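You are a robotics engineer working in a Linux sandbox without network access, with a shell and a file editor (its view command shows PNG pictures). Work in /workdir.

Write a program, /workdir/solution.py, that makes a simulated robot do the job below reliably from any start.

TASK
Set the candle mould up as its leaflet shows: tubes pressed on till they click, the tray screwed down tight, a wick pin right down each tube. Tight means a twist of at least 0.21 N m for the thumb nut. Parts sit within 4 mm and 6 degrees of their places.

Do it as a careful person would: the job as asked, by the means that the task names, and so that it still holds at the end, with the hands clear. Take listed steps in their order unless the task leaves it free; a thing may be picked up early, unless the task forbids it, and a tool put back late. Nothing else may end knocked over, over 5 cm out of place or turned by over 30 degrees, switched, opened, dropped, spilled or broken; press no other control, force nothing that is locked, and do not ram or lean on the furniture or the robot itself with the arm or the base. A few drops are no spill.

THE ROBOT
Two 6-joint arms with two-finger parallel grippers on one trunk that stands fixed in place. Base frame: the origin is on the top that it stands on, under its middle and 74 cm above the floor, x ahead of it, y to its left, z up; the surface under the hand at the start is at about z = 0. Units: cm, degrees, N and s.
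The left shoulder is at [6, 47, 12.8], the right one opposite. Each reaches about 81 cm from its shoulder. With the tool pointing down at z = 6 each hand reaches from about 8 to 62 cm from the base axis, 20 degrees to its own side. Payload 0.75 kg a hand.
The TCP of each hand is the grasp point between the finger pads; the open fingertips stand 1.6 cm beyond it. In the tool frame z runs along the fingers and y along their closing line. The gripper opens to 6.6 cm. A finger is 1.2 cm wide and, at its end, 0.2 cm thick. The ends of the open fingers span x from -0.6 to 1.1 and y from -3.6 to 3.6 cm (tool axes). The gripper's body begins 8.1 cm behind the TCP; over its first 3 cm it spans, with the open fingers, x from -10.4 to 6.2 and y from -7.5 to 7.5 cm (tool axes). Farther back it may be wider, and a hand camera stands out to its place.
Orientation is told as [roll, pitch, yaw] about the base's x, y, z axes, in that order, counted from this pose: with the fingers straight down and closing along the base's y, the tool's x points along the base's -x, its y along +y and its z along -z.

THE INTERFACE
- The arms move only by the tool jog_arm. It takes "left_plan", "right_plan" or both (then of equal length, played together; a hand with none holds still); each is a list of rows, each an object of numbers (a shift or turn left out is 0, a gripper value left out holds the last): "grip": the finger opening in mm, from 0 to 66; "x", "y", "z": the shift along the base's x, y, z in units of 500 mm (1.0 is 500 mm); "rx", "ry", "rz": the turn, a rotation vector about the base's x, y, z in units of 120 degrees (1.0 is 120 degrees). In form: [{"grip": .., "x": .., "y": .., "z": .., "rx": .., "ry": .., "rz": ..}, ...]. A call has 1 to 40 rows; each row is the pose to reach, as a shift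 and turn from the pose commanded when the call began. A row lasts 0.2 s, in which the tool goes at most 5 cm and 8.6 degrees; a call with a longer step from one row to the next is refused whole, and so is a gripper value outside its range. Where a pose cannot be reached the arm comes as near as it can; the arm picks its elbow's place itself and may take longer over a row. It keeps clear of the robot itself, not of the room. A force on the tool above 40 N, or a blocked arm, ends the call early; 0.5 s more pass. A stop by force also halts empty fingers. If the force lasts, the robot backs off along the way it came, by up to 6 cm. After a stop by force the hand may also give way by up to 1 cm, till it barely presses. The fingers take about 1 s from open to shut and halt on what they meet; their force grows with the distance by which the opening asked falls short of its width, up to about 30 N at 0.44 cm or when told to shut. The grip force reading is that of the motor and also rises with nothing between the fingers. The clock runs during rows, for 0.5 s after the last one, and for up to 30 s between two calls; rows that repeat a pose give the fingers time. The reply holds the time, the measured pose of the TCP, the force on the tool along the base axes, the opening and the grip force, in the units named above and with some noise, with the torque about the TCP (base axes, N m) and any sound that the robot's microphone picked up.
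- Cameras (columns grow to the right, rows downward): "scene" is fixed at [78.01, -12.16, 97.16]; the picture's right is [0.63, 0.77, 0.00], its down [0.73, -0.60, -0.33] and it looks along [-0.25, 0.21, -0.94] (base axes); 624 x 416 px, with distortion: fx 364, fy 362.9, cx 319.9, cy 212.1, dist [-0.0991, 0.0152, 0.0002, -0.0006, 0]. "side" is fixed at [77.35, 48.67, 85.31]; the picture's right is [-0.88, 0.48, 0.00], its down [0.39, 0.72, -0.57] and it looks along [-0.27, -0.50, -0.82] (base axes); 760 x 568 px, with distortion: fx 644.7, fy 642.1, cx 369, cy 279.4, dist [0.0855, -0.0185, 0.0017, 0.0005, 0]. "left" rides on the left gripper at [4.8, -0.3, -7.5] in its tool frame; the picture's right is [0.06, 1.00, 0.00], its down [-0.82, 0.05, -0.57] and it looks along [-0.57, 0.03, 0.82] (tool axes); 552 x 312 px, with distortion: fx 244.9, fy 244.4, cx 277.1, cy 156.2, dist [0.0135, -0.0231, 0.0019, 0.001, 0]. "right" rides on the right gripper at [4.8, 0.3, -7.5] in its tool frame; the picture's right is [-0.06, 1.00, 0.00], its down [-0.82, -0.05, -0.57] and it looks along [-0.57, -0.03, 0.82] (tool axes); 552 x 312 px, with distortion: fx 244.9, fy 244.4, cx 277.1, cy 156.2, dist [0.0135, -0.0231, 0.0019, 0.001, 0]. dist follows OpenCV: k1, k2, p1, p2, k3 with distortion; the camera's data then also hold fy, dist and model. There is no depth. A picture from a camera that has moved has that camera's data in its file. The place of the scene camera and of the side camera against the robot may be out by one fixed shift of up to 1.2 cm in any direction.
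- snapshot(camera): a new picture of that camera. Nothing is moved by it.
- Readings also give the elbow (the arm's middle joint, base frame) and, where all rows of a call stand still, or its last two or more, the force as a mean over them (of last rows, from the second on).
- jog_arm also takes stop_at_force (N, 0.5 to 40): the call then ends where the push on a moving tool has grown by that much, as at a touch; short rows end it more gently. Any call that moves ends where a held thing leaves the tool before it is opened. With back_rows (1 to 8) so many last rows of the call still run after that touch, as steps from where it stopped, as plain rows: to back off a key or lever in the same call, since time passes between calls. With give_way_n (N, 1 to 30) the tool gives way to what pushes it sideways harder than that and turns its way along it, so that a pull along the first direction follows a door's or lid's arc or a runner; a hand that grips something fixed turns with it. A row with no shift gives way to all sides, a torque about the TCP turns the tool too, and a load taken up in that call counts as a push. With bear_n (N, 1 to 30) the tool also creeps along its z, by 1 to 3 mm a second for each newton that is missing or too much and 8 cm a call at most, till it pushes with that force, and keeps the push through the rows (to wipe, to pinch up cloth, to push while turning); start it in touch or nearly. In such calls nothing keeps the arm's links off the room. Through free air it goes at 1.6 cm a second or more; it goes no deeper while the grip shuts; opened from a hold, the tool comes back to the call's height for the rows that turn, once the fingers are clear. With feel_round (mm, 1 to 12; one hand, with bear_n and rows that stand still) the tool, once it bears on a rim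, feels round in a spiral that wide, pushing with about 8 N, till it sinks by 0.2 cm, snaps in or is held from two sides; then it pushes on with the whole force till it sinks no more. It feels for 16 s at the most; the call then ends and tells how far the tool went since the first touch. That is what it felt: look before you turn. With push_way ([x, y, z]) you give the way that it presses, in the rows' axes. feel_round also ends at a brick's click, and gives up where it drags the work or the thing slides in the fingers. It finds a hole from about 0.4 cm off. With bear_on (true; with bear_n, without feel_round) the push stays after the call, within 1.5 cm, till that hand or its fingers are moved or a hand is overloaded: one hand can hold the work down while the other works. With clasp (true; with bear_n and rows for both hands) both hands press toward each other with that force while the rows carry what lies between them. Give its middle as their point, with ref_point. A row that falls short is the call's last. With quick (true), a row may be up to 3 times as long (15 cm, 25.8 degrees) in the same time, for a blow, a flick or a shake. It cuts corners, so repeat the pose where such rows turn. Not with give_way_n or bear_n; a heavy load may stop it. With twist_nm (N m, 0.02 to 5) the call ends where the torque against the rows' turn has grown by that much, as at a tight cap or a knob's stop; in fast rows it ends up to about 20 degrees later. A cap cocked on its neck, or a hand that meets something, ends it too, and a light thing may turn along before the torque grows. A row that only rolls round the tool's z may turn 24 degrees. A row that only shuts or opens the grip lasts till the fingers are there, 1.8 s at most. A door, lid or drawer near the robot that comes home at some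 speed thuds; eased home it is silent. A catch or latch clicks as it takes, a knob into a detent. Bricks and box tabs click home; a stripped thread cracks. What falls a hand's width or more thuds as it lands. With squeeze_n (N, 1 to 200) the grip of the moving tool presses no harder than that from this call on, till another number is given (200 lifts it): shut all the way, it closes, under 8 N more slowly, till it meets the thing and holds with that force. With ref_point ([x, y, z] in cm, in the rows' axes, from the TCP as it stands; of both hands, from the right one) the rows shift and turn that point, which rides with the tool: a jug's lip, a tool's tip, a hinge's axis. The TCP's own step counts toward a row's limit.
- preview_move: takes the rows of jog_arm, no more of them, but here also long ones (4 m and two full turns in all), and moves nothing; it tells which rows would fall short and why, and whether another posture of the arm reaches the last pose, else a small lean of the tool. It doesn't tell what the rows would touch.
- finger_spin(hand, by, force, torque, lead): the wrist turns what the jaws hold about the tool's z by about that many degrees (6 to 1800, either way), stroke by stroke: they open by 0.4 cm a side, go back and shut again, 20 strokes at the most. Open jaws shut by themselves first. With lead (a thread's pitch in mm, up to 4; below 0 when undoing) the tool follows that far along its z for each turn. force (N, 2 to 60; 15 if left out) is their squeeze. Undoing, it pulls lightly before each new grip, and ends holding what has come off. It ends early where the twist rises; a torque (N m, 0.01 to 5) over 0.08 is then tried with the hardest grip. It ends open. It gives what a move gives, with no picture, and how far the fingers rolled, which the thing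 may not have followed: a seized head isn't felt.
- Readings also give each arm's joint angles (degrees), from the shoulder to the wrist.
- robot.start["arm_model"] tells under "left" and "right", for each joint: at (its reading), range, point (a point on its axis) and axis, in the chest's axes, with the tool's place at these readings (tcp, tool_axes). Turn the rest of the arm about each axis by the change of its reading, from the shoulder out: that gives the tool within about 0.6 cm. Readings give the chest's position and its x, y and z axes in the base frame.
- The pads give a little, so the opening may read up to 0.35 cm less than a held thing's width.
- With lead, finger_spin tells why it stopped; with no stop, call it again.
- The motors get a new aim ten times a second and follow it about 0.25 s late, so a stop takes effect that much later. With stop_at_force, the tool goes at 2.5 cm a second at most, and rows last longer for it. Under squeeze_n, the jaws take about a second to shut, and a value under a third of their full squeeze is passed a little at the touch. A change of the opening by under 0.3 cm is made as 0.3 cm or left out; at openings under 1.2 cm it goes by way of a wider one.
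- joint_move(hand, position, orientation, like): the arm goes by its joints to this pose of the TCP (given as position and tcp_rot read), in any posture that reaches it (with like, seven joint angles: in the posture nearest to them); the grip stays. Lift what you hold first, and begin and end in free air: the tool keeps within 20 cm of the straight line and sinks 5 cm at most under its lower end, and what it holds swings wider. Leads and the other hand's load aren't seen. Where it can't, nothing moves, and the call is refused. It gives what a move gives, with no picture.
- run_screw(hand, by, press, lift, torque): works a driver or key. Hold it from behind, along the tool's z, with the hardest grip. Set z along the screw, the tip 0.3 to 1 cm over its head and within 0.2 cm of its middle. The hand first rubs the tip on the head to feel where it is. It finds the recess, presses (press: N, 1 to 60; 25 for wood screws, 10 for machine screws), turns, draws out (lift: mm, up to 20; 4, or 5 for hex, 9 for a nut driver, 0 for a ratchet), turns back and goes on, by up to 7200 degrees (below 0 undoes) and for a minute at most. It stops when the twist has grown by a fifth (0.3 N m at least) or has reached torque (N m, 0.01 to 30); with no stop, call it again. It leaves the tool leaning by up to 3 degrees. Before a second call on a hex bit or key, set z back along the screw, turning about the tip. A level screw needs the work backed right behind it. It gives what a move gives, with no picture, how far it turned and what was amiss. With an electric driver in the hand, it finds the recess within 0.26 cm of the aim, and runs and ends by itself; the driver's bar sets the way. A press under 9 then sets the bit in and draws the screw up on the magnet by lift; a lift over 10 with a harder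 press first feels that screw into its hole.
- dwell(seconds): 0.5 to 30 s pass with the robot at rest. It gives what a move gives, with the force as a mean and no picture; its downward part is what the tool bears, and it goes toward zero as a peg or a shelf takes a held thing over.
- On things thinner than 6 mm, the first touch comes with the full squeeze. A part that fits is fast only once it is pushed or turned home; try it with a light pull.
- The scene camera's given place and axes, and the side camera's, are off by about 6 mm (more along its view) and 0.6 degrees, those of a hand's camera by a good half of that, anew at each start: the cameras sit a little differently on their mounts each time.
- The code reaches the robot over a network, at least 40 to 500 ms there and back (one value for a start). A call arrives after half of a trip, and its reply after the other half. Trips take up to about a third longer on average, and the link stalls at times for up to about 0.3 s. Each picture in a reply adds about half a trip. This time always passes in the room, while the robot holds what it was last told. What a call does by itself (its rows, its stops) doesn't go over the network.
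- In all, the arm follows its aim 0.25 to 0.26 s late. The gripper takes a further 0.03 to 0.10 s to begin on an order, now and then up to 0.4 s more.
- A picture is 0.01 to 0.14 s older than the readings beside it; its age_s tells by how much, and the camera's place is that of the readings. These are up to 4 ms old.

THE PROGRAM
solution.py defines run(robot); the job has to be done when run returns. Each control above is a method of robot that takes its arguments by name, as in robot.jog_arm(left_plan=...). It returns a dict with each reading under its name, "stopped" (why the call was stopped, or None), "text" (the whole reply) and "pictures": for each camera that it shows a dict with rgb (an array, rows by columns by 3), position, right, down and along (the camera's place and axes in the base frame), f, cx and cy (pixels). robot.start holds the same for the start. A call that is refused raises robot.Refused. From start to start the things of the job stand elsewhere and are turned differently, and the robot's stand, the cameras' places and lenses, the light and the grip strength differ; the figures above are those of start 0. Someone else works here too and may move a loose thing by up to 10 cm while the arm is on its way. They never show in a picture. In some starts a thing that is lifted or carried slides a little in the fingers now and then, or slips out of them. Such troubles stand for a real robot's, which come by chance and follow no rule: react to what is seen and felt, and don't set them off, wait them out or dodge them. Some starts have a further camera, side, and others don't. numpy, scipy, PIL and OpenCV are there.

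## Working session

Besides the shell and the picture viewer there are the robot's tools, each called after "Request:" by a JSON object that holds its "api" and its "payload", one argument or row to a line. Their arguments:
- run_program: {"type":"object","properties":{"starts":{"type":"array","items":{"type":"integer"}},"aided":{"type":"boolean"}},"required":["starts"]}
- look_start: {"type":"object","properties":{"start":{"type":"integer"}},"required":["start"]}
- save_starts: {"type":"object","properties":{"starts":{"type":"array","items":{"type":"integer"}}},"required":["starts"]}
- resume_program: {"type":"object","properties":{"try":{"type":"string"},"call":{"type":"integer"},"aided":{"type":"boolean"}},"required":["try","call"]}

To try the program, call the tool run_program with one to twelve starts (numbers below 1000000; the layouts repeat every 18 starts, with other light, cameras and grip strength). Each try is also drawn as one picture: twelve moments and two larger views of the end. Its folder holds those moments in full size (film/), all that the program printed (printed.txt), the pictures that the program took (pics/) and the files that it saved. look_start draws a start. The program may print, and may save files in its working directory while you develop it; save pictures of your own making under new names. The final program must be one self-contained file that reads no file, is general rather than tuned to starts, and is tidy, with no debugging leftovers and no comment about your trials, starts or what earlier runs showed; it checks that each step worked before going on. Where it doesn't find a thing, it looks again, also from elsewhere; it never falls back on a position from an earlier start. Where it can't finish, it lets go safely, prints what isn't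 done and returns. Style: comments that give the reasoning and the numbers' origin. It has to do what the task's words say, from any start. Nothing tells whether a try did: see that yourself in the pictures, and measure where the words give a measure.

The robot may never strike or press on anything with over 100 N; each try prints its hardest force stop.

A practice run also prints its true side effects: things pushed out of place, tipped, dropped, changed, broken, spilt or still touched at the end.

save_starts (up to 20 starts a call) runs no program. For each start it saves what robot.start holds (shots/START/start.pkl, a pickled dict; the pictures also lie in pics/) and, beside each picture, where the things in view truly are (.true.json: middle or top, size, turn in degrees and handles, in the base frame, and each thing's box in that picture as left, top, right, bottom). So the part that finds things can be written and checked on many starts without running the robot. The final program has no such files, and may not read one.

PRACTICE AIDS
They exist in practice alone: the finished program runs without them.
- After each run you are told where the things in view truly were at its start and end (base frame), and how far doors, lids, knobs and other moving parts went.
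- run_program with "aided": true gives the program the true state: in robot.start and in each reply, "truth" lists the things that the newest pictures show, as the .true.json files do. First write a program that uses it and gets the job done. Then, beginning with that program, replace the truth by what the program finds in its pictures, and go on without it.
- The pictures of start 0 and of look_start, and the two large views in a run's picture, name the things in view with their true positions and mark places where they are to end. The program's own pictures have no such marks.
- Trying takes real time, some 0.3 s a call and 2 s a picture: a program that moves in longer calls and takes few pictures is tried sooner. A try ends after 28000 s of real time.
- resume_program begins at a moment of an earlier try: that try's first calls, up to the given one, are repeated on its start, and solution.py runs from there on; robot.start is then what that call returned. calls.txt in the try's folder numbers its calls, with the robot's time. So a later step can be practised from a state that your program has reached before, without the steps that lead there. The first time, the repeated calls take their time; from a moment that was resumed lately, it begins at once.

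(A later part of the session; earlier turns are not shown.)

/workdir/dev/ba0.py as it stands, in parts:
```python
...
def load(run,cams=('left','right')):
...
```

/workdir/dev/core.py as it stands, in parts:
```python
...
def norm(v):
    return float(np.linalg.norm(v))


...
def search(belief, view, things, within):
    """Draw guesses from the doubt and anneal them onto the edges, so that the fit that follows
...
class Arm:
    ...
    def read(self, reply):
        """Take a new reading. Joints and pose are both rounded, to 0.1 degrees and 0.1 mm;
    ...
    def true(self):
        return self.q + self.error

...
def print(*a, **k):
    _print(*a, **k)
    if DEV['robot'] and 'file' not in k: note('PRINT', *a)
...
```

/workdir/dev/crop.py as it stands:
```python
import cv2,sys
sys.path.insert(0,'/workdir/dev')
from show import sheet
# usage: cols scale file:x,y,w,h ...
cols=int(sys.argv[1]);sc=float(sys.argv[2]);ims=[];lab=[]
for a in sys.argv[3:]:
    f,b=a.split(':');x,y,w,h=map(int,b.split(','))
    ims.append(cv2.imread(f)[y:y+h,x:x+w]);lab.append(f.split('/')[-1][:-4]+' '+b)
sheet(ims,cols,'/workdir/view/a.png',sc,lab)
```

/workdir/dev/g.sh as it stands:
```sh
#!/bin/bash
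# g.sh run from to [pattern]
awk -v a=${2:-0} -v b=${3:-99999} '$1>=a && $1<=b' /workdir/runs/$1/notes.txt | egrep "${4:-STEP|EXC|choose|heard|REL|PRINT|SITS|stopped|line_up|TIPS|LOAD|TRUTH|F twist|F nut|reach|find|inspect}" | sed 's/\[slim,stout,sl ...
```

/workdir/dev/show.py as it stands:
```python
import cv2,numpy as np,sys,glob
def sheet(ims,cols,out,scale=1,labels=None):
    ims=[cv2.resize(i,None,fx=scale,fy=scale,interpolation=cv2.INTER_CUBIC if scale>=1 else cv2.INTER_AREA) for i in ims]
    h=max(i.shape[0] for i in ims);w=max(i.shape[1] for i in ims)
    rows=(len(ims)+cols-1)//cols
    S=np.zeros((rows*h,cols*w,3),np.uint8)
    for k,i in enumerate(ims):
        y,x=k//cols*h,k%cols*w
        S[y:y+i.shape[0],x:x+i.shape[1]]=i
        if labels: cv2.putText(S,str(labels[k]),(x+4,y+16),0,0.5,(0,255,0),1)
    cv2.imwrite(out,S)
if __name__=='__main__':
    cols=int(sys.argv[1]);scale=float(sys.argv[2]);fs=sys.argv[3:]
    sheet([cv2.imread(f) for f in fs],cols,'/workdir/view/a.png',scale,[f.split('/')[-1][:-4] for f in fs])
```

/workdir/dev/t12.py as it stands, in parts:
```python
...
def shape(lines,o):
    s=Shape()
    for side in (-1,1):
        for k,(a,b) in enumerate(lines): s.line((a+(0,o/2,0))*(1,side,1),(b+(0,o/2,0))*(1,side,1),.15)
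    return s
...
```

```bash
cd /workdir; W=150 dev/g.sh 040_start46 636 642 .;  W=150 dev/g.sh 040_start46 672 699 'look|LOAD'; cd runs/040_start46/o;  python3 /workdir/dev/crop.py 4 0.9 0641_left.jpg:340,100,420,380 0642_left.jpg:340,100,420,380 0673_left.jpg:340,100,420,380 0684_left.jpg:340,100,420,380 0683_right.jpg:340,30,420,380 0685_left.jpg:340,100,420,380 0686_right.jpg:340,30,420,380 0698_right.jpg:340,30,420,380
```

```text
 636 settle left [62.47 20.57 2.99]/22 0.15 -> 0.09 (2.5s)
 638 settle left [62.64 20.48 2.21]/22 0.15 -> 0.10 (1.7s)
 639 grip left 0 -> open 2.86 6.60 (2.0s)
 641 look left pinB 0.84 nut 0.29
 642 look left pinB 0.84 nut 0.79
 642 LOAD nut slid 1 moved [-3.35 0.1 2.75] [ 0.39 24.71 -0.26] open 2.86 t 1295
 642 > put_down left [44.48 -1.71 12.21]/180
 642 > bring left [44.48 -1.71 12.21]/180
 642 PRINT Trouble: the nut can't be put in place as it is held
 642 > recover
 642 > put_down left [62.96 20.28 0.84]/173
 642 > bring left [62.96 20.28 0.84]/173
 642 PRINT Trouble: the nut can't be put in place as it is held
 642 > put_down left [62.96 20.28 0.84]/173
 642 > bring left [62.96 20.28 0.84]/173
 642 PRINT Trouble: the nut can't be put in place as it is held
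 642 > shed left
 673 look left foot 0.68 pinB 0.67 nut 0.76
 673 LOAD nut slid 1 moved [ 0.02 -0.05 -0.11] [-0.05 -0.23 0.08] open 2.86 t 1401
 682 look right foot 0.79 tray 0.79 tubeB 0.97 pinB 0.91
 683 look right foot 0.81 tray 0.80 tubeB 1.00 pinB 0.90 nut 0.61
 684 look left foot 0.54 tubeB 0.78 nut 0.42
 685 look left foot 0.38 tubeB 0.78 nut 0.93
 686 look right foot 0.80 tray 0.78 tubeB 0.98 pinB 0.89 nut 0.18
 686 LOAD nut slid 1 moved [-1.57 0.03 2.68] [ 0.15 -0.02 -0.25] open 2.84 t 1423
 690 look right foot 0.86 tray 0.77 tubeB 0.98 pinB 0.89 nut 0.20
 691 look left foot 0.16 tray 0.62 nut 0.75
 692 look left foot 0.16 tray 0.59 nut 0.78
 693 look right foot 0.85 tray 0.74 tubeB 0.98 pinB 0.89 nut 0.12
 693 LOAD nut slid 0.1 moved [-0.04 -0. 0.05] [ 0.45 -0.03 -0.76] open 2.84 t 1430
 696 look right foot 0.84 tray 0.75 tubeB 0.98 pinB 0.88 nut 0.14
 697 look left foot 0.10 tray 0.62 nut 0.78
 698 look left foot 0.32 tray 0.61 nut 0.82
 699 look right foot 0.82 tray 0.73 tubeB 0.98 pinB 0.89 nut 0.07
 699 LOAD nut slid 0.1 moved [ 0.04 -0.02 -0.05] [-0.35 0.06 0.6 ] open 2.84 t 1436[ WARN:0@0.031] global loadsave.cpp:275 findDecoder imread_('0698_right.jpg'): can't open/read file: check file path/integrity
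Traceback (most recent call last):
  File "/workdir/dev/crop.py", line 8, in <module>
    ims.append(cv2.imread(f)[y:y+h,x:x+w]);lab.append(f.split('/')[-1][:-4]+' '+b)
               ~~~~~~~~~~~~~^^^^^^^^^^^^^
TypeError: 'NoneType' object is not subscriptable
```

View /workdir/view/a.png

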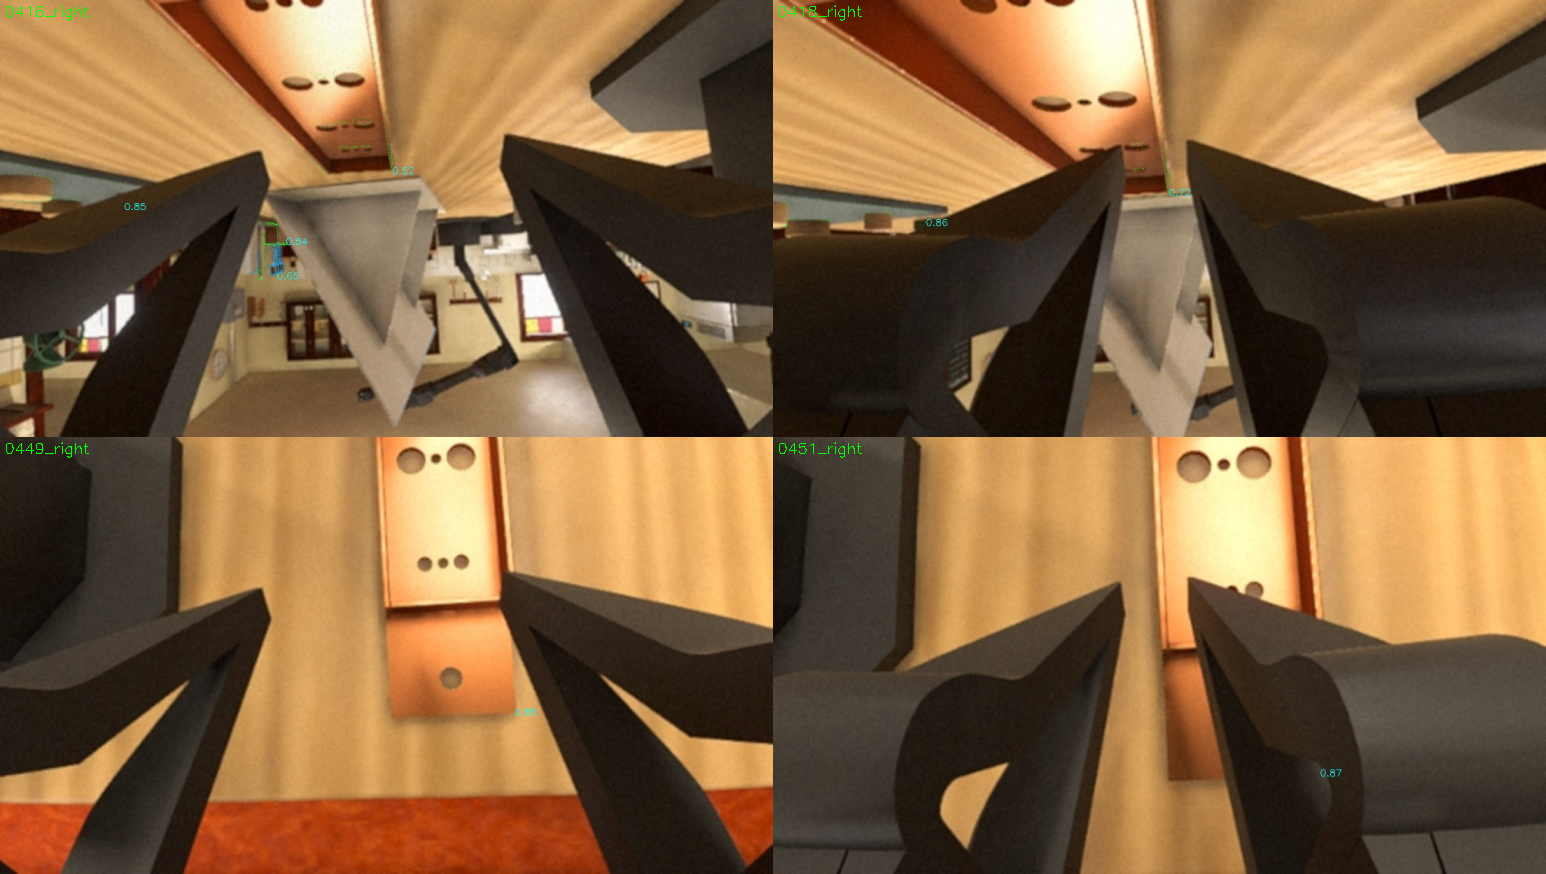

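```bash
cd /workdir/runs/040_start46/o;  python3 /workdir/dev/crop.py 4 0.9 0641_left.jpg:340,100,420,380 0642_left.jpg:340,100,420,380 0673_left.jpg:340,100,420,380 0684_left.jpg:340,100,420,380 0683_right.jpg:340,30,420,380 0685_left.jpg:340,100,420,380 0686_right.jpg:340,30,420,380 0699_right.jpg:340,30,420,380
```

```text
(no output)
```

View /workdir/view/a.png

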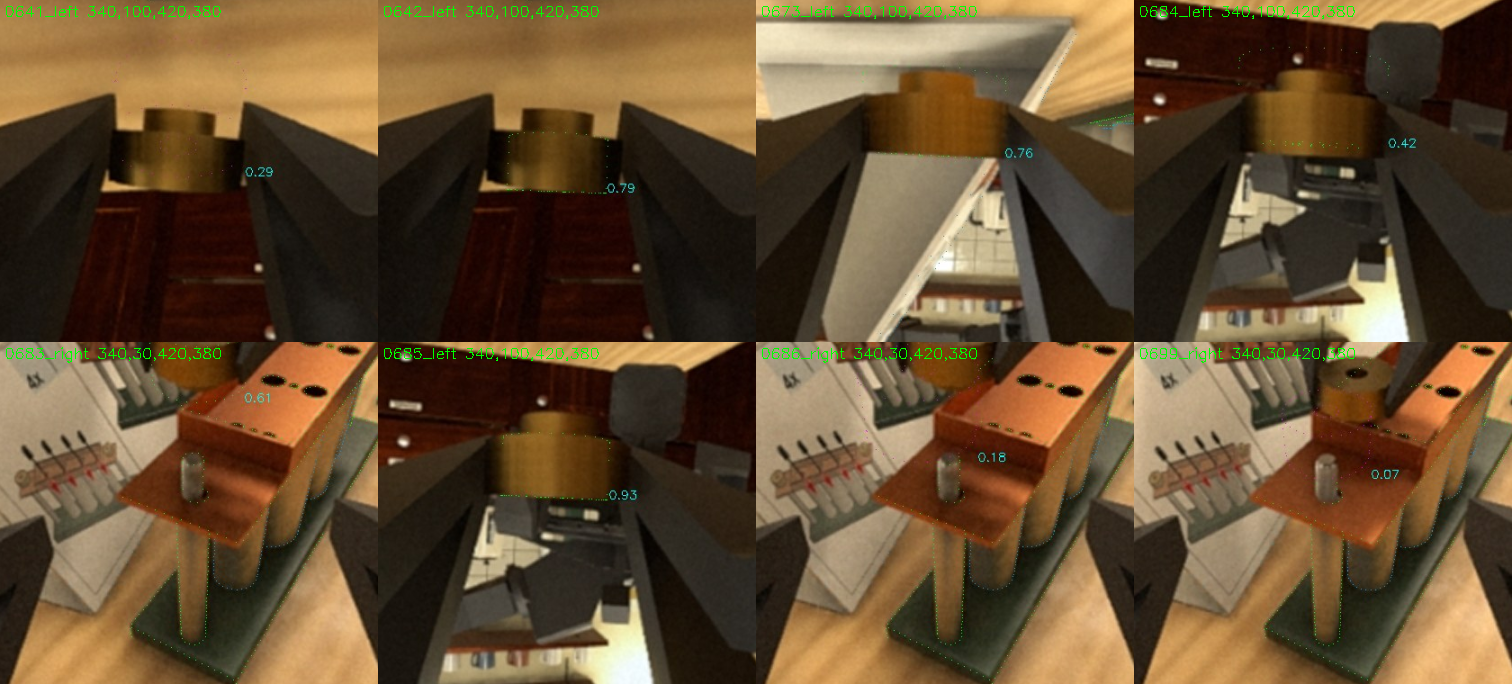

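```bash
cd /workdir; ls shots | tr '\n' ' '; python3 - <<'E'
import json,glob,collections
for d in sorted(glob.glob('shots/*'),key=lambda s:int(s.split('/')[1])):
    seen={}
    for f in glob.glob(d+'/pics/*.true.json'):
        T=json.load(open(f)); T=T if isinstance(T,list) else T.get('things',T)
        for t in T:
            if 'nut' in t['name']: seen[tuple(t['centre'])]=t
    print(d,[ (t['centre'][2],t.get('tilt'),t.get('size')) for t in seen.values()])
print(list(seen.values())[0])
E
ls runs/040_start46/pics | head -5; ls runs/040_start46/pics | wc -l
```

```text
0 1 10 11 12 13 14 15 16 17 2 3 4 5 6 7 8 9 shots/0 [(1.7, 0, [3.0, 3.0, 1.6]), (1.7, 0, [3.0, 3.0, 1.6])]
shots/1 [(1.7, 0, [3.0, 3.0, 1.6]), (1.2, 39, [3.0, 3.0, 1.6])]
shots/2 [(1.7, 0, [3.0, 3.0, 1.6]), (0.8, 0, [3.0, 3.0, 1.6])]
shots/3 [(1.7, 0, [3.0, 3.0, 1.6]), (1.7, 0, [3.0, 3.0, 1.6])]
shots/4 [(0.8, 0, [3.0, 3.0, 1.6]), (0.8, 0, [3.0, 3.0, 1.6])]
shots/5 [(1.7, 0, [3.0, 3.0, 1.6]), (1.3, 47, [3.0, 3.0, 1.6])]
shots/6 [(1.3, 48, [3.0, 3.0, 1.6]), (1.0, 12, [3.0, 3.0, 1.6])]
shots/7 [(0.8, 0, [3.0, 3.0, 1.6]), (1.7, 0, [3.0, 3.0, 1.6])]
shots/8 [(0.8, 0, [3.0, 3.0, 1.6]), (1.2, 40, [3.0, 3.0, 1.6])]
shots/9 [(1.7, 0, [3.0, 3.0, 1.6]), (0.8, 0, [3.0, 3.0, 1.6])]
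shots/10 [(1.2, 39, [3.0, 3.0, 1.6]), (0.8, 0, [3.0, 3.0, 1.6])]
shots/11 [(1.7, 0, [3.0, 3.0, 1.6]), (1.2, 43, [3.0, 3.0, 1.6])]
shots/12 [(1.7, 0, [3.0, 3.0, 1.6]), (1.2, 42, [3.0, 3.0, 1.6])]
shots/13 [(0.8, 0, [3.0, 3.0, 1.6]), (1.7, 0, [3.0, 3.0, 1.6])]
shots/14 [(1.7, 0, [3.0, 3.0, 1.6]), (1.7, 0, [3.0, 3.0, 1.6])]
shots/15 [(1.7, 0, [3.0, 3.0, 1.6]), (1.7, 0, [3.0, 3.0, 1.6])]
shots/16 [(1.7, 0, [3.0, 3.0, 1.6]), (1.7, 0, [3.0, 3.0, 1.6])]
shots/17 [(1.7, 0, [3.0, 3.0, 1.6]), (0.8, 0, [3.0, 3.0, 1.6])]
{'name': 'thumb nut', 'centre': [59.0, 14.4, 1.7], 'size': [3.0, 3.0, 1.6], 'yaw': -88.0, 'tilt': 0, 'foot_top_z': [0.9, 2.5], 'box': [301, 192, 320, 209]}
000_left.json
000_left.png
000_right.json
000_right.png
000_scene.json
1016
```

```bash
cd /workdir/runs/040_start46; ls pics | sed -n '520,530p'; sed -n '640,643p;672,674p' calls.txt | cut -c1-200; ls o | grep -n '0641_left\|0673_left\|0684_left'; cat pics/000_left.json | head -c 700; cat /workdir/dev/t41.py | head -40
```

```text
261_right.png
264_right.json
264_right.png
266_right.json
266_right.png
274_right.json
274_right.png
282_left.json
282_left.png
283_left.json
283_left.png
640 1295.0 s jog_arm
641 1295.3 s snapshot
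642 1295.8 s snapshot
643 1297.5 s joint_move
672 1401.2 s jog_arm
673 1401.4 s snapshot
674 1402.6 s joint_move
191:0641_left.jpg
202:0673_left.jpg
205:0684_left.jpg
{"position": [29.95, 6.52, 31.46], "right": [-0.0607, 0.9981, 0.0102], "down": [0.8211, 0.0441, 0.5691], "along": [0.5676, 0.043, -0.8222], "f": 244.9, "cx": 277.1, "cy": 156.2, "fy": 244.4, "dist": [0.0135, -0.0231, 0.0019, 0.001, 0], "model": "radial", "age_s": 0.042}from core import *
import re,glob
for run in sorted(glob.glob('../runs/03[78]_start*')):
  try: log=pickle.load(open(run+'/log.pkl','rb'))
  except Exception: continue
  notes=open(run+'/notes.txt').read().split('\n'); rep={}; last=None
  for e in log[1:]:
    if e[0]!='snapshot': last=e[2]
    rep[e[4]]=last
  holder=None; groups=collections.OrderedDict()
  for l in notes:
    m=re.match(r'\s*(\d+) > watch (\w+) \.\. \[\[',l)
    if m: holder=m[2]; key=int(m[1])
    if 'let_go' in l or 'PRINT' in l: holder=None
    m=re.match(r'\s*(\d+)\s+look (\w+) .*'+sys.argv[1]+r' ([\d.]+)',l)
    if m and holder:
        r=rep[int(m[1])]; g=groups.setdefault(key,dict(o=[],w=[],a=None))
        if m[2]==holder: g['o'].append(float(m[3]))
        elif m[2] in('left','right'):
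            g['w'].append(float(m[3])); H=read_pose(r,holder); W=read_pose(r,m[2]); s=H[:3,3]-apply(W,(4.8,0,-7.5))
            g['a']=(math.degrees(math.acos(abs(unit(s*(1,1,0))@unit(H[:3,1]*(1,1,0))))),-math.degrees(math.asin(unit(s)[2])),norm(s),angle_between(H[:3,2],-UP), unit(s*(1,1,0))@H[:3,2])
    if 'TIPS' in l and holder and key in groups: groups[key]['t']=l.split('TIPS')[1].split('tilt')[0].strip()
  for k,g in groups.items():
    if g['a']: print(run[8:],k,'off %2.0f slope %2.0f far %2.0f tilt %2.0f %+.1f'%g['a'],'w %.2f own %.2f n %d'%(np.median(g['w']),np.median(g['o'] or [0]),len(g['w'])),g.get('t'))
```

```bash
cd /workdir; python3 dev/crop.py 3 5 runs/040_start46/pics/641_left.png:215,85,100,80 runs/040_start46/pics/673_left.png:220,80,100,80 runs/040_start46/pics/685_left.png:220,80,100,80; ls runs/040_start46/pics | grep '^6[4-9]' | grep png | tr '\n' ' '
```

```text
640_right.png 641_left.png 642_scene.png 643_side.png 647_left.png 651_left.png 652_scene.png 653_side.png 657_left.png 661_left.png 662_scene.png 663_side.png 667_left.png 670_left.png 673_left.png 674_scene.png 675_side.png 679_left.png 683_left.png 685_left.png 694_left.png 695_left.png 
```

View /workdir/view/a.png

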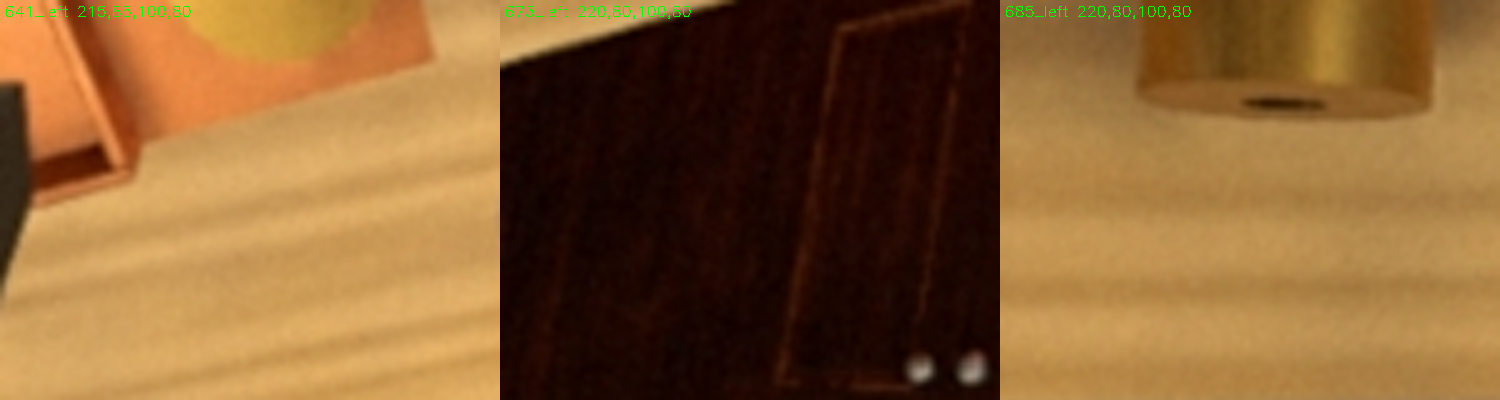

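```bash
cd /workdir; cat > dev/picmap.py <<'E'
import glob,os,cv2,json,numpy as np
def picture(run,count):
    o=glob.glob('/workdir/runs/%s/o/%04d_*.jpg'%(run,count))[0]; cam=o[:-4].split('_')[-1]
    a=cv2.resize(cv2.imread(o),None,fx=1/8,fy=1/8,interpolation=cv2.INTER_AREA).astype(float)
    best=[]
    for f in glob.glob('/workdir/runs/%s/pics/*_%s.png'%(run,cam)):
        n=int(os.path.basename(f).split('_')[0])
        if -30<n-count<120:
            b=cv2.resize(cv2.imread(f),a.shape[1::-1],interpolation=cv2.INTER_AREA); best.append((np.abs(a-b).mean(),f))
    f=min(best)[1]; p=json.load(open(f[:-4]+'.json')); p['rgb']=cv2.imread(f)[...,::-1].copy(); p['file']=f
    return p
E
cd dev; python3 -c "
from picmap import *
fs=[picture('040_start46',c)['file'] for c in (641,673,685)]; print(fs)
import os; os.system('python3 crop.py 3 5 '+' '.join(f+':215,75,100,80' for f in fs))"
```

```text
['/workdir/runs/040_start46/pics/694_left.png', '/workdir/runs/040_start46/pics/726_left.png', '/workdir/runs/040_start46/pics/739_left.png']
```

View /workdir/view/a.png

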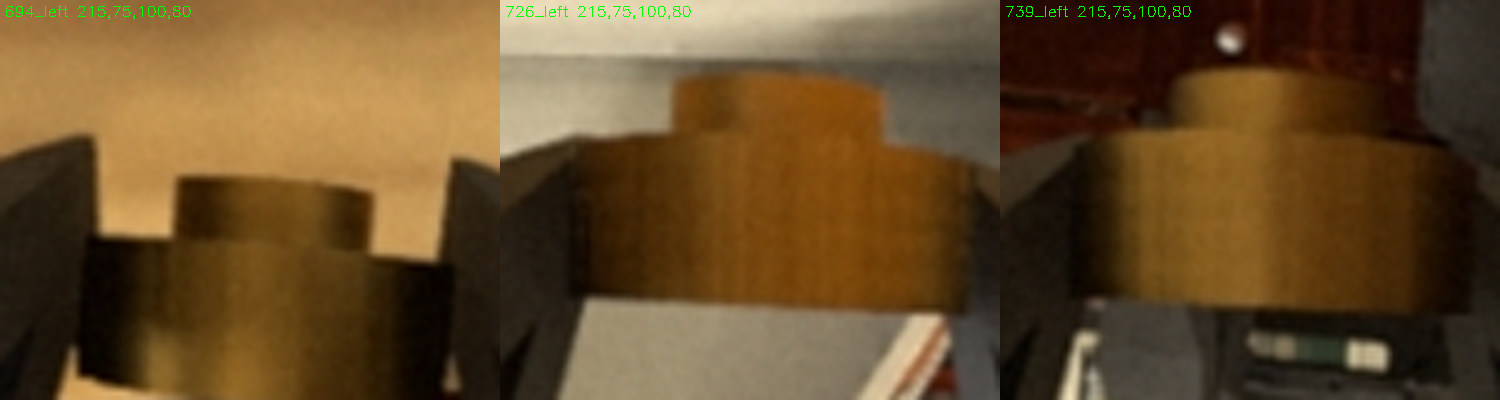

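```bash
cd /workdir; python3 - <<'E'
import glob,re,numpy as np
for run in sorted(glob.glob('runs/03[78]_start*')+glob.glob('runs/040_*')):
    try: L=open(run+'/notes.txt').read().split('\n')
    except: continue
    for i,l in enumerate(L):
        m=re.match(r'\s*(\d+)\s+LOAD (\w+) slid (\S+) moved \[(.*?)\] \[(.*?)\]',l)
        if m and m[2]!='nut':
            d=np.array(m[4].split(),float); r=np.array(m[5].split(),float)
            j=i-1; s=[]
            while ' look ' in L[j] and len(s)<4:
                x=re.search(r'look (\w+).* '+m[2]+r' ([\d.]+)',L[j])
                if not x: break
                s.append(x[1][0]+x[2]); j-=1
            if np.linalg.norm(d)>0.6 or abs(r[1])>5 or len(s)>2: print(run[5:],m[1],m[2],m[3],d,r[1],s[::-1])
E
```

```text
037_start0 46 slim 1 [-0.17  0.12  0.47] -0.31 ['l0.62', 'r0.45', 'l0.67', 'r0.43']
037_start0 54 slim 0.1 [0.13 0.13 0.17] 0.43 ['l0.59', 'r0.20', 'l0.54', 'r0.26']
037_start0 61 slim 0.1 [0.01 0.01 0.04] 0.08 ['l0.64', 'r0.04', 'l0.64', 'r0.20']
037_start0 66 slim 0.4 [-0.04 -0.01 -0.04] -0.14 ['l0.51', 'r0.31', 'l0.46', 'r0.23']
037_start3 788 pin 1 [ 0.49 -0.02 -0.66] -3.32 ['r0.72', 'l0.66']
037_start3 802 pin 0.1 [ 0.17 -0.12 -0.19] 0.18 ['r0.66', 'l0.45', 'r0.75', 'l0.55']
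037_start3 919 pin 1 [ 0.24 -0.   -0.62] -1.95 ['r0.86', 'l0.55']
037_start3 974 pin 0.4 [ 0.02 -0.01 -0.06] -0.81 ['r0.55', 'l0.45', 'r0.51', 'l0.51']
038_start18 50 slim 0.1 [-0.11  0.14  0.03] 0.51 ['l0.67', 'r0.36', 'l0.66', 'r0.27']
038_start18 59 slim 0.1 [0.01 0.01 0.02] 0.06 ['l0.68', 'r0.29', 'l0.62', 'r0.29']
038_start18 64 slim 0.1 [-0.04  0.02  0.01] -0.01 ['l0.71', 'r0.20', 'l0.67', 'r0.25']
038_start18 69 slim 0.4 [ 0.1   0.02 -0.03] 0.24 ['l0.61', 'r0.15', 'l0.62', 'r0.24']
038_start18 229 slim 0.1 [-0.12 -0.05 -0.12] 0.18 ['l0.71', 'r0.44', 'l0.82', 'r0.90']
038_start20 1170 pin 0.4 [ 0.41 -0.09  0.35] 9.76 ['r0.33', 'l0.54', 'r0.57', 'l0.16']
038_start20 1203 pin 1 [ 0.11  0.01 -0.04] -5.31 ['l0.71']
038_start20 1275 pin 0.4 [0.16 0.06 0.17] 10.79 ['r0.42', 'l0.83', 'r0.44', 'l0.50']
038_start20 1317 pin 0.4 [ 0.04 -0.02  0.16] -0.25 ['r0.85', 'l0.25', 'r0.78', 'l0.33']
038_start22 49 stout 0.1 [-0.12  0.2  -0.03] -0.06 ['l0.68', 'r0.41', 'l0.70', 'r0.47']
038_start22 58 stout 0.1 [0.01 0.06 0.01] -0.0 ['l0.73', 'r0.06', 'l0.73', 'r0.44']
038_start22 63 stout 0.4 [ 0.18 -0.24 -0.03] -1.13 ['l0.63', 'r0.23', 'l0.67', 'r0.56']
038_start22 162 slim 0.4 [-0.14  0.11  0.03] 0.75 ['l0.57', 'r0.44', 'l0.62', 'r0.54']
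038_start25 85 stout 1 [ 0.65 -0.03 -0.44] -0.61 ['l0.56', 'r0.83']
038_start25 288 tray 1 [-0.56 -0.04  0.78] -0.6 ['r0.80']
038_start25 337 tray 0.1 [ 0.89  0.06 -1.39] -0.59 ['l0.36', 'r0.46', 'l0.86', 'r0.58']
038_start25 1003 pin 0.1 [-0.28  0.04  0.08] 6.19 ['r0.43', 'l0.52', 'r0.95', 'l0.67']
038_start25 1012 pin 0.1 [-0.19  0.05  0.02] 5.14 ['r0.12', 'l0.56', 'r0.85', 'l0.61']
038_start25 1040 pin 0.1 [ 0.45  0.06 -0.08] 0.53 ['r0.04', 'l0.39', 'r0.67', 'l0.45']
038_start25 1047 pin 0.1 [0.07 0.09 0.7 ] 6.96 ['r0.64', 'l0.45']
038_start25 1055 pin 0.1 [-0.96 -0.26 -0.75] -2.18 ['r0.72', 'l0.62']
038_start25 1146 pin 0.1 [-0.06 -0.13 -0.17] 1.66 ['r0.46', 'l0.40', 'r0.69', 'l0.59']
038_start25 1162 pin 0.1 [-0.01  0.    0.02] 0.54 ['r0.44', 'l0.74', 'r0.83', 'l0.84']
038_start25 1171 pin 0.1 [-0.   -0.06 -0.05] 1.76 ['r0.41', 'l0.63', 'r0.83', 'l0.48']
038_start25 1185 pin 0.1 [-0.74 -0.06  0.39] -21.99 ['r0.06', 'l0.70', 'r0.95', 'l0.47']
038_start25 1194 pin 0.1 [-0.87  0.07  2.93] 24.48 ['r0.77', 'l0.21', 'r0.57', 'l0.17']
038_start25 1204 pin 0.1 [ 2.67 -0.2   1.69] -12.34 ['r0.26', 'l0.17', 'r0.81', 'l0.28']
038_start25 1214 pin 0.1 [-3.65 -0.32  5.11] 22.49 ['l0.56']
038_start25 1264 pin 0.1 [ 0.06 -0.01 -0.12] 2.25 ['r0.74', 'l0.36', 'r0.72', 'l0.68']
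038_start27 49 slim 0.1 [ 0.12 -0.21  0.  ] 0.2 ['l0.50', 'r0.39', 'l0.58', 'r0.35']
038_start27 55 slim 0.1 [ 0.05 -0.09  0.  ] -0.0 ['l0.53', 'r0.33', 'l0.51', 'r0.30']
038_start27 61 slim 0.1 [-0.3   0.37 -0.22] 1.06 ['l0.32', 'r0.50', 'l0.71', 'r0.68']
038_start27 144 stout 1 [ 0.02 -0.06  0.37] -0.43 ['l0.75', 'r0.43', 'l0.75', 'r0.45']
038_start27 151 stout 0.1 [-0.15  0.09 -0.1 ] 1.29 ['l0.69', 'r0.39', 'l0.73', 'r0.52']
038_start27 160 stout 0.4 [ 0.12 -0.06 -0.01] -0.84 ['l0.71', 'r0.44', 'l0.74', 'r0.48']
038_start27 199 slim 0.1 [-0.32  0.31  0.15] 0.78 ['l0.60', 'r0.31', 'l0.75', 'r0.64']
038_start27 208 slim 0.1 [-0.01  0.03  0.02] -0.4 ['l0.62', 'r0.09', 'l0.67', 'r0.23']
038_start27 217 slim 0.1 [-0.09  0.1   0.03] 0.66 ['l0.69', 'r0.36', 'l0.65', 'r0.17']
038_start27 226 slim 0.1 [ 0.05 -0.04 -0.03] -0.29 ['l0.60', 'r0.15', 'l0.59', 'r0.18']
038_start27 232 slim 0.1 [-0.13 -0.01 -0.05] 0.0 ['l0.55', 'r0.15', 'l0.59', 'r0.27']
038_start27 241 slim 0.1 [-0.17  0.22  0.2 ] -5.13 ['l0.61', 'r0.06', 'l0.66', 'r0.29']
038_start27 248 slim 0.1 [-0.5   0.38  0.06] -5.96 ['l0.51', 'r0.31', 'l0.52', 'r0.18']
038_start27 257 slim 0.1 [-0.31 -0.04 -0.06] -2.32 ['l0.44', 'r0.29', 'l0.41', 'r0.22']
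038_start27 1260 pin 0.4 [ 0.03 -0.    0.09] -0.58 ['r0.42', 'l0.64', 'r0.54', 'l0.77']
038_start27 1295 pin 1 [ 0.2   0.05 -0.43] -0.99 ['r0.63', 'l0.39', 'r0.71', 'l0.48']
038_start30 175 slim 0.4 [0.03 0.16 0.08] -0.58 ['l0.88', 'r0.05', 'l0.88', 'r0.58']
038_start30 232 tray 1 [-0.34 -0.07  0.31] 6.65 ['r0.88']
038_start30 241 tray 1 [ 0.38 -0.03 -0.05] -6.94 ['l0.88', 'r0.79']
038_start35 118 stout 1 [-0.56  0.02 -0.3 ] 6.59 ['r0.84']
038_start35 155 stout 0.4 [-0.03  0.01  0.09] -0.07 ['l0.71', 'r0.37', 'l0.73', 'r0.42']
040_start37 50 stout 1 [ 0.46 -0.02  0.56] -0.64 ['l0.71', 'r0.71']
040_start37 168 stout 1 [0.03 0.01 0.01] 0.03 ['l0.81', 'r0.33', 'r0.97', 'l0.79']
040_start37 1004 pin 0.1 [ 0.02  0.04 -0.05] 0.93 ['r0.73', 'l0.45', 'l0.46', 'r0.73']
040_start41 121 stout 1 [0.01 0.01 0.  ] -0.17 ['l0.77', 'r0.26', 'r0.92', 'l0.66']
040_start41 178 stout 1 [0.01 0.   0.05] 0.31 ['l0.78', 'r0.26', 'r0.93', 'l0.75']
040_start44 1291 pin 0.4 [-0.3   0.07  1.13] -9.76 ['r0.59', 'l0.23', 'l0.79', 'r0.16']
040_start46 1275 pin 0.4 [0.13 0.04 0.01] 0.4 ['r0.58', 'l0.44', 'l0.49', 'r0.62']
040_start46 1333 pin 0.4 [ 0.3  -0.01 -0.55] 0.8 ['r0.44', 'l0.79', 'l0.86', 'r0.66']
040_start47 86 slim 0.4 [ 0.28  0.08 -0.28] -2.19 ['l0.77', 'r0.44', 'r0.66', 'l0.58']
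040_start47 236 slim 1 [ 0.04 -0.01 -0.04] 0.32 ['l0.35', 'r1.00', 'r0.86', 'l0.34']
040_start47 1023 pin 1 [-0.55  0.06  1.16] 14.26 ['r0.66', 'l0.44', 'l0.76', 'r0.50']
040_start47 1031 pin 0.1 [-0.13  0.    0.25] 0.62 ['r0.32', 'l0.66', 'l0.72', 'r0.31']
040_start47 1040 pin 0.1 [ 0.21  0.06 -0.34] -0.76 ['r0.25', 'l0.61', 'l0.63', 'r0.17']
040_start47 1049 pin 0.1 [-0.22 -0.03  0.35] 0.68 ['r0.26', 'l0.83', 'l0.67', 'r0.25']
040_start47 1061 pin 0.1 [ 1.13 -0.07 -1.42] -14.34 ['r0.85', 'l0.67']
040_start47 1116 pin 0.1 [ 0.05 -0.02  0.15] -2.27 ['r0.74', 'l0.42', 'l0.00', 'r0.70']
040_start47 1125 pin 0.1 [ 0.01  0.   -0.26] 1.92 ['r0.74', 'l0.36', 'l0.59', 'r0.59']
040_start49 267 tray 0.1 [ 0.03  0.   -0.02] 0.25 ['l0.44', 'r0.82', 'r0.89', 'l0.44']
040_start49 277 tray 0.1 [-0.    0.   -0.03] 0.08 ['l0.45', 'r0.83', 'r0.81', 'l0.41']
040_start49 286 tray 0.1 [ 0.  0. -0.] 0.07 ['l0.44', 'r0.83', 'r0.84', 'l0.43']
040_start49 295 tray 0.1 [-0.   -0.01 -0.01] -0.05 ['l0.43', 'r0.81', 'r0.87', 'l0.44']
040_start49 316 tray 0.1 [-0.3   0.09  0.53] -2.17 ['l0.78', 'r0.43', 'r0.74', 'l0.66']
040_start49 922 pin 0.4 [-0.01  0.    0.01] -0.17 ['r0.59', 'l0.32', 'l0.60', 'r0.43']
```

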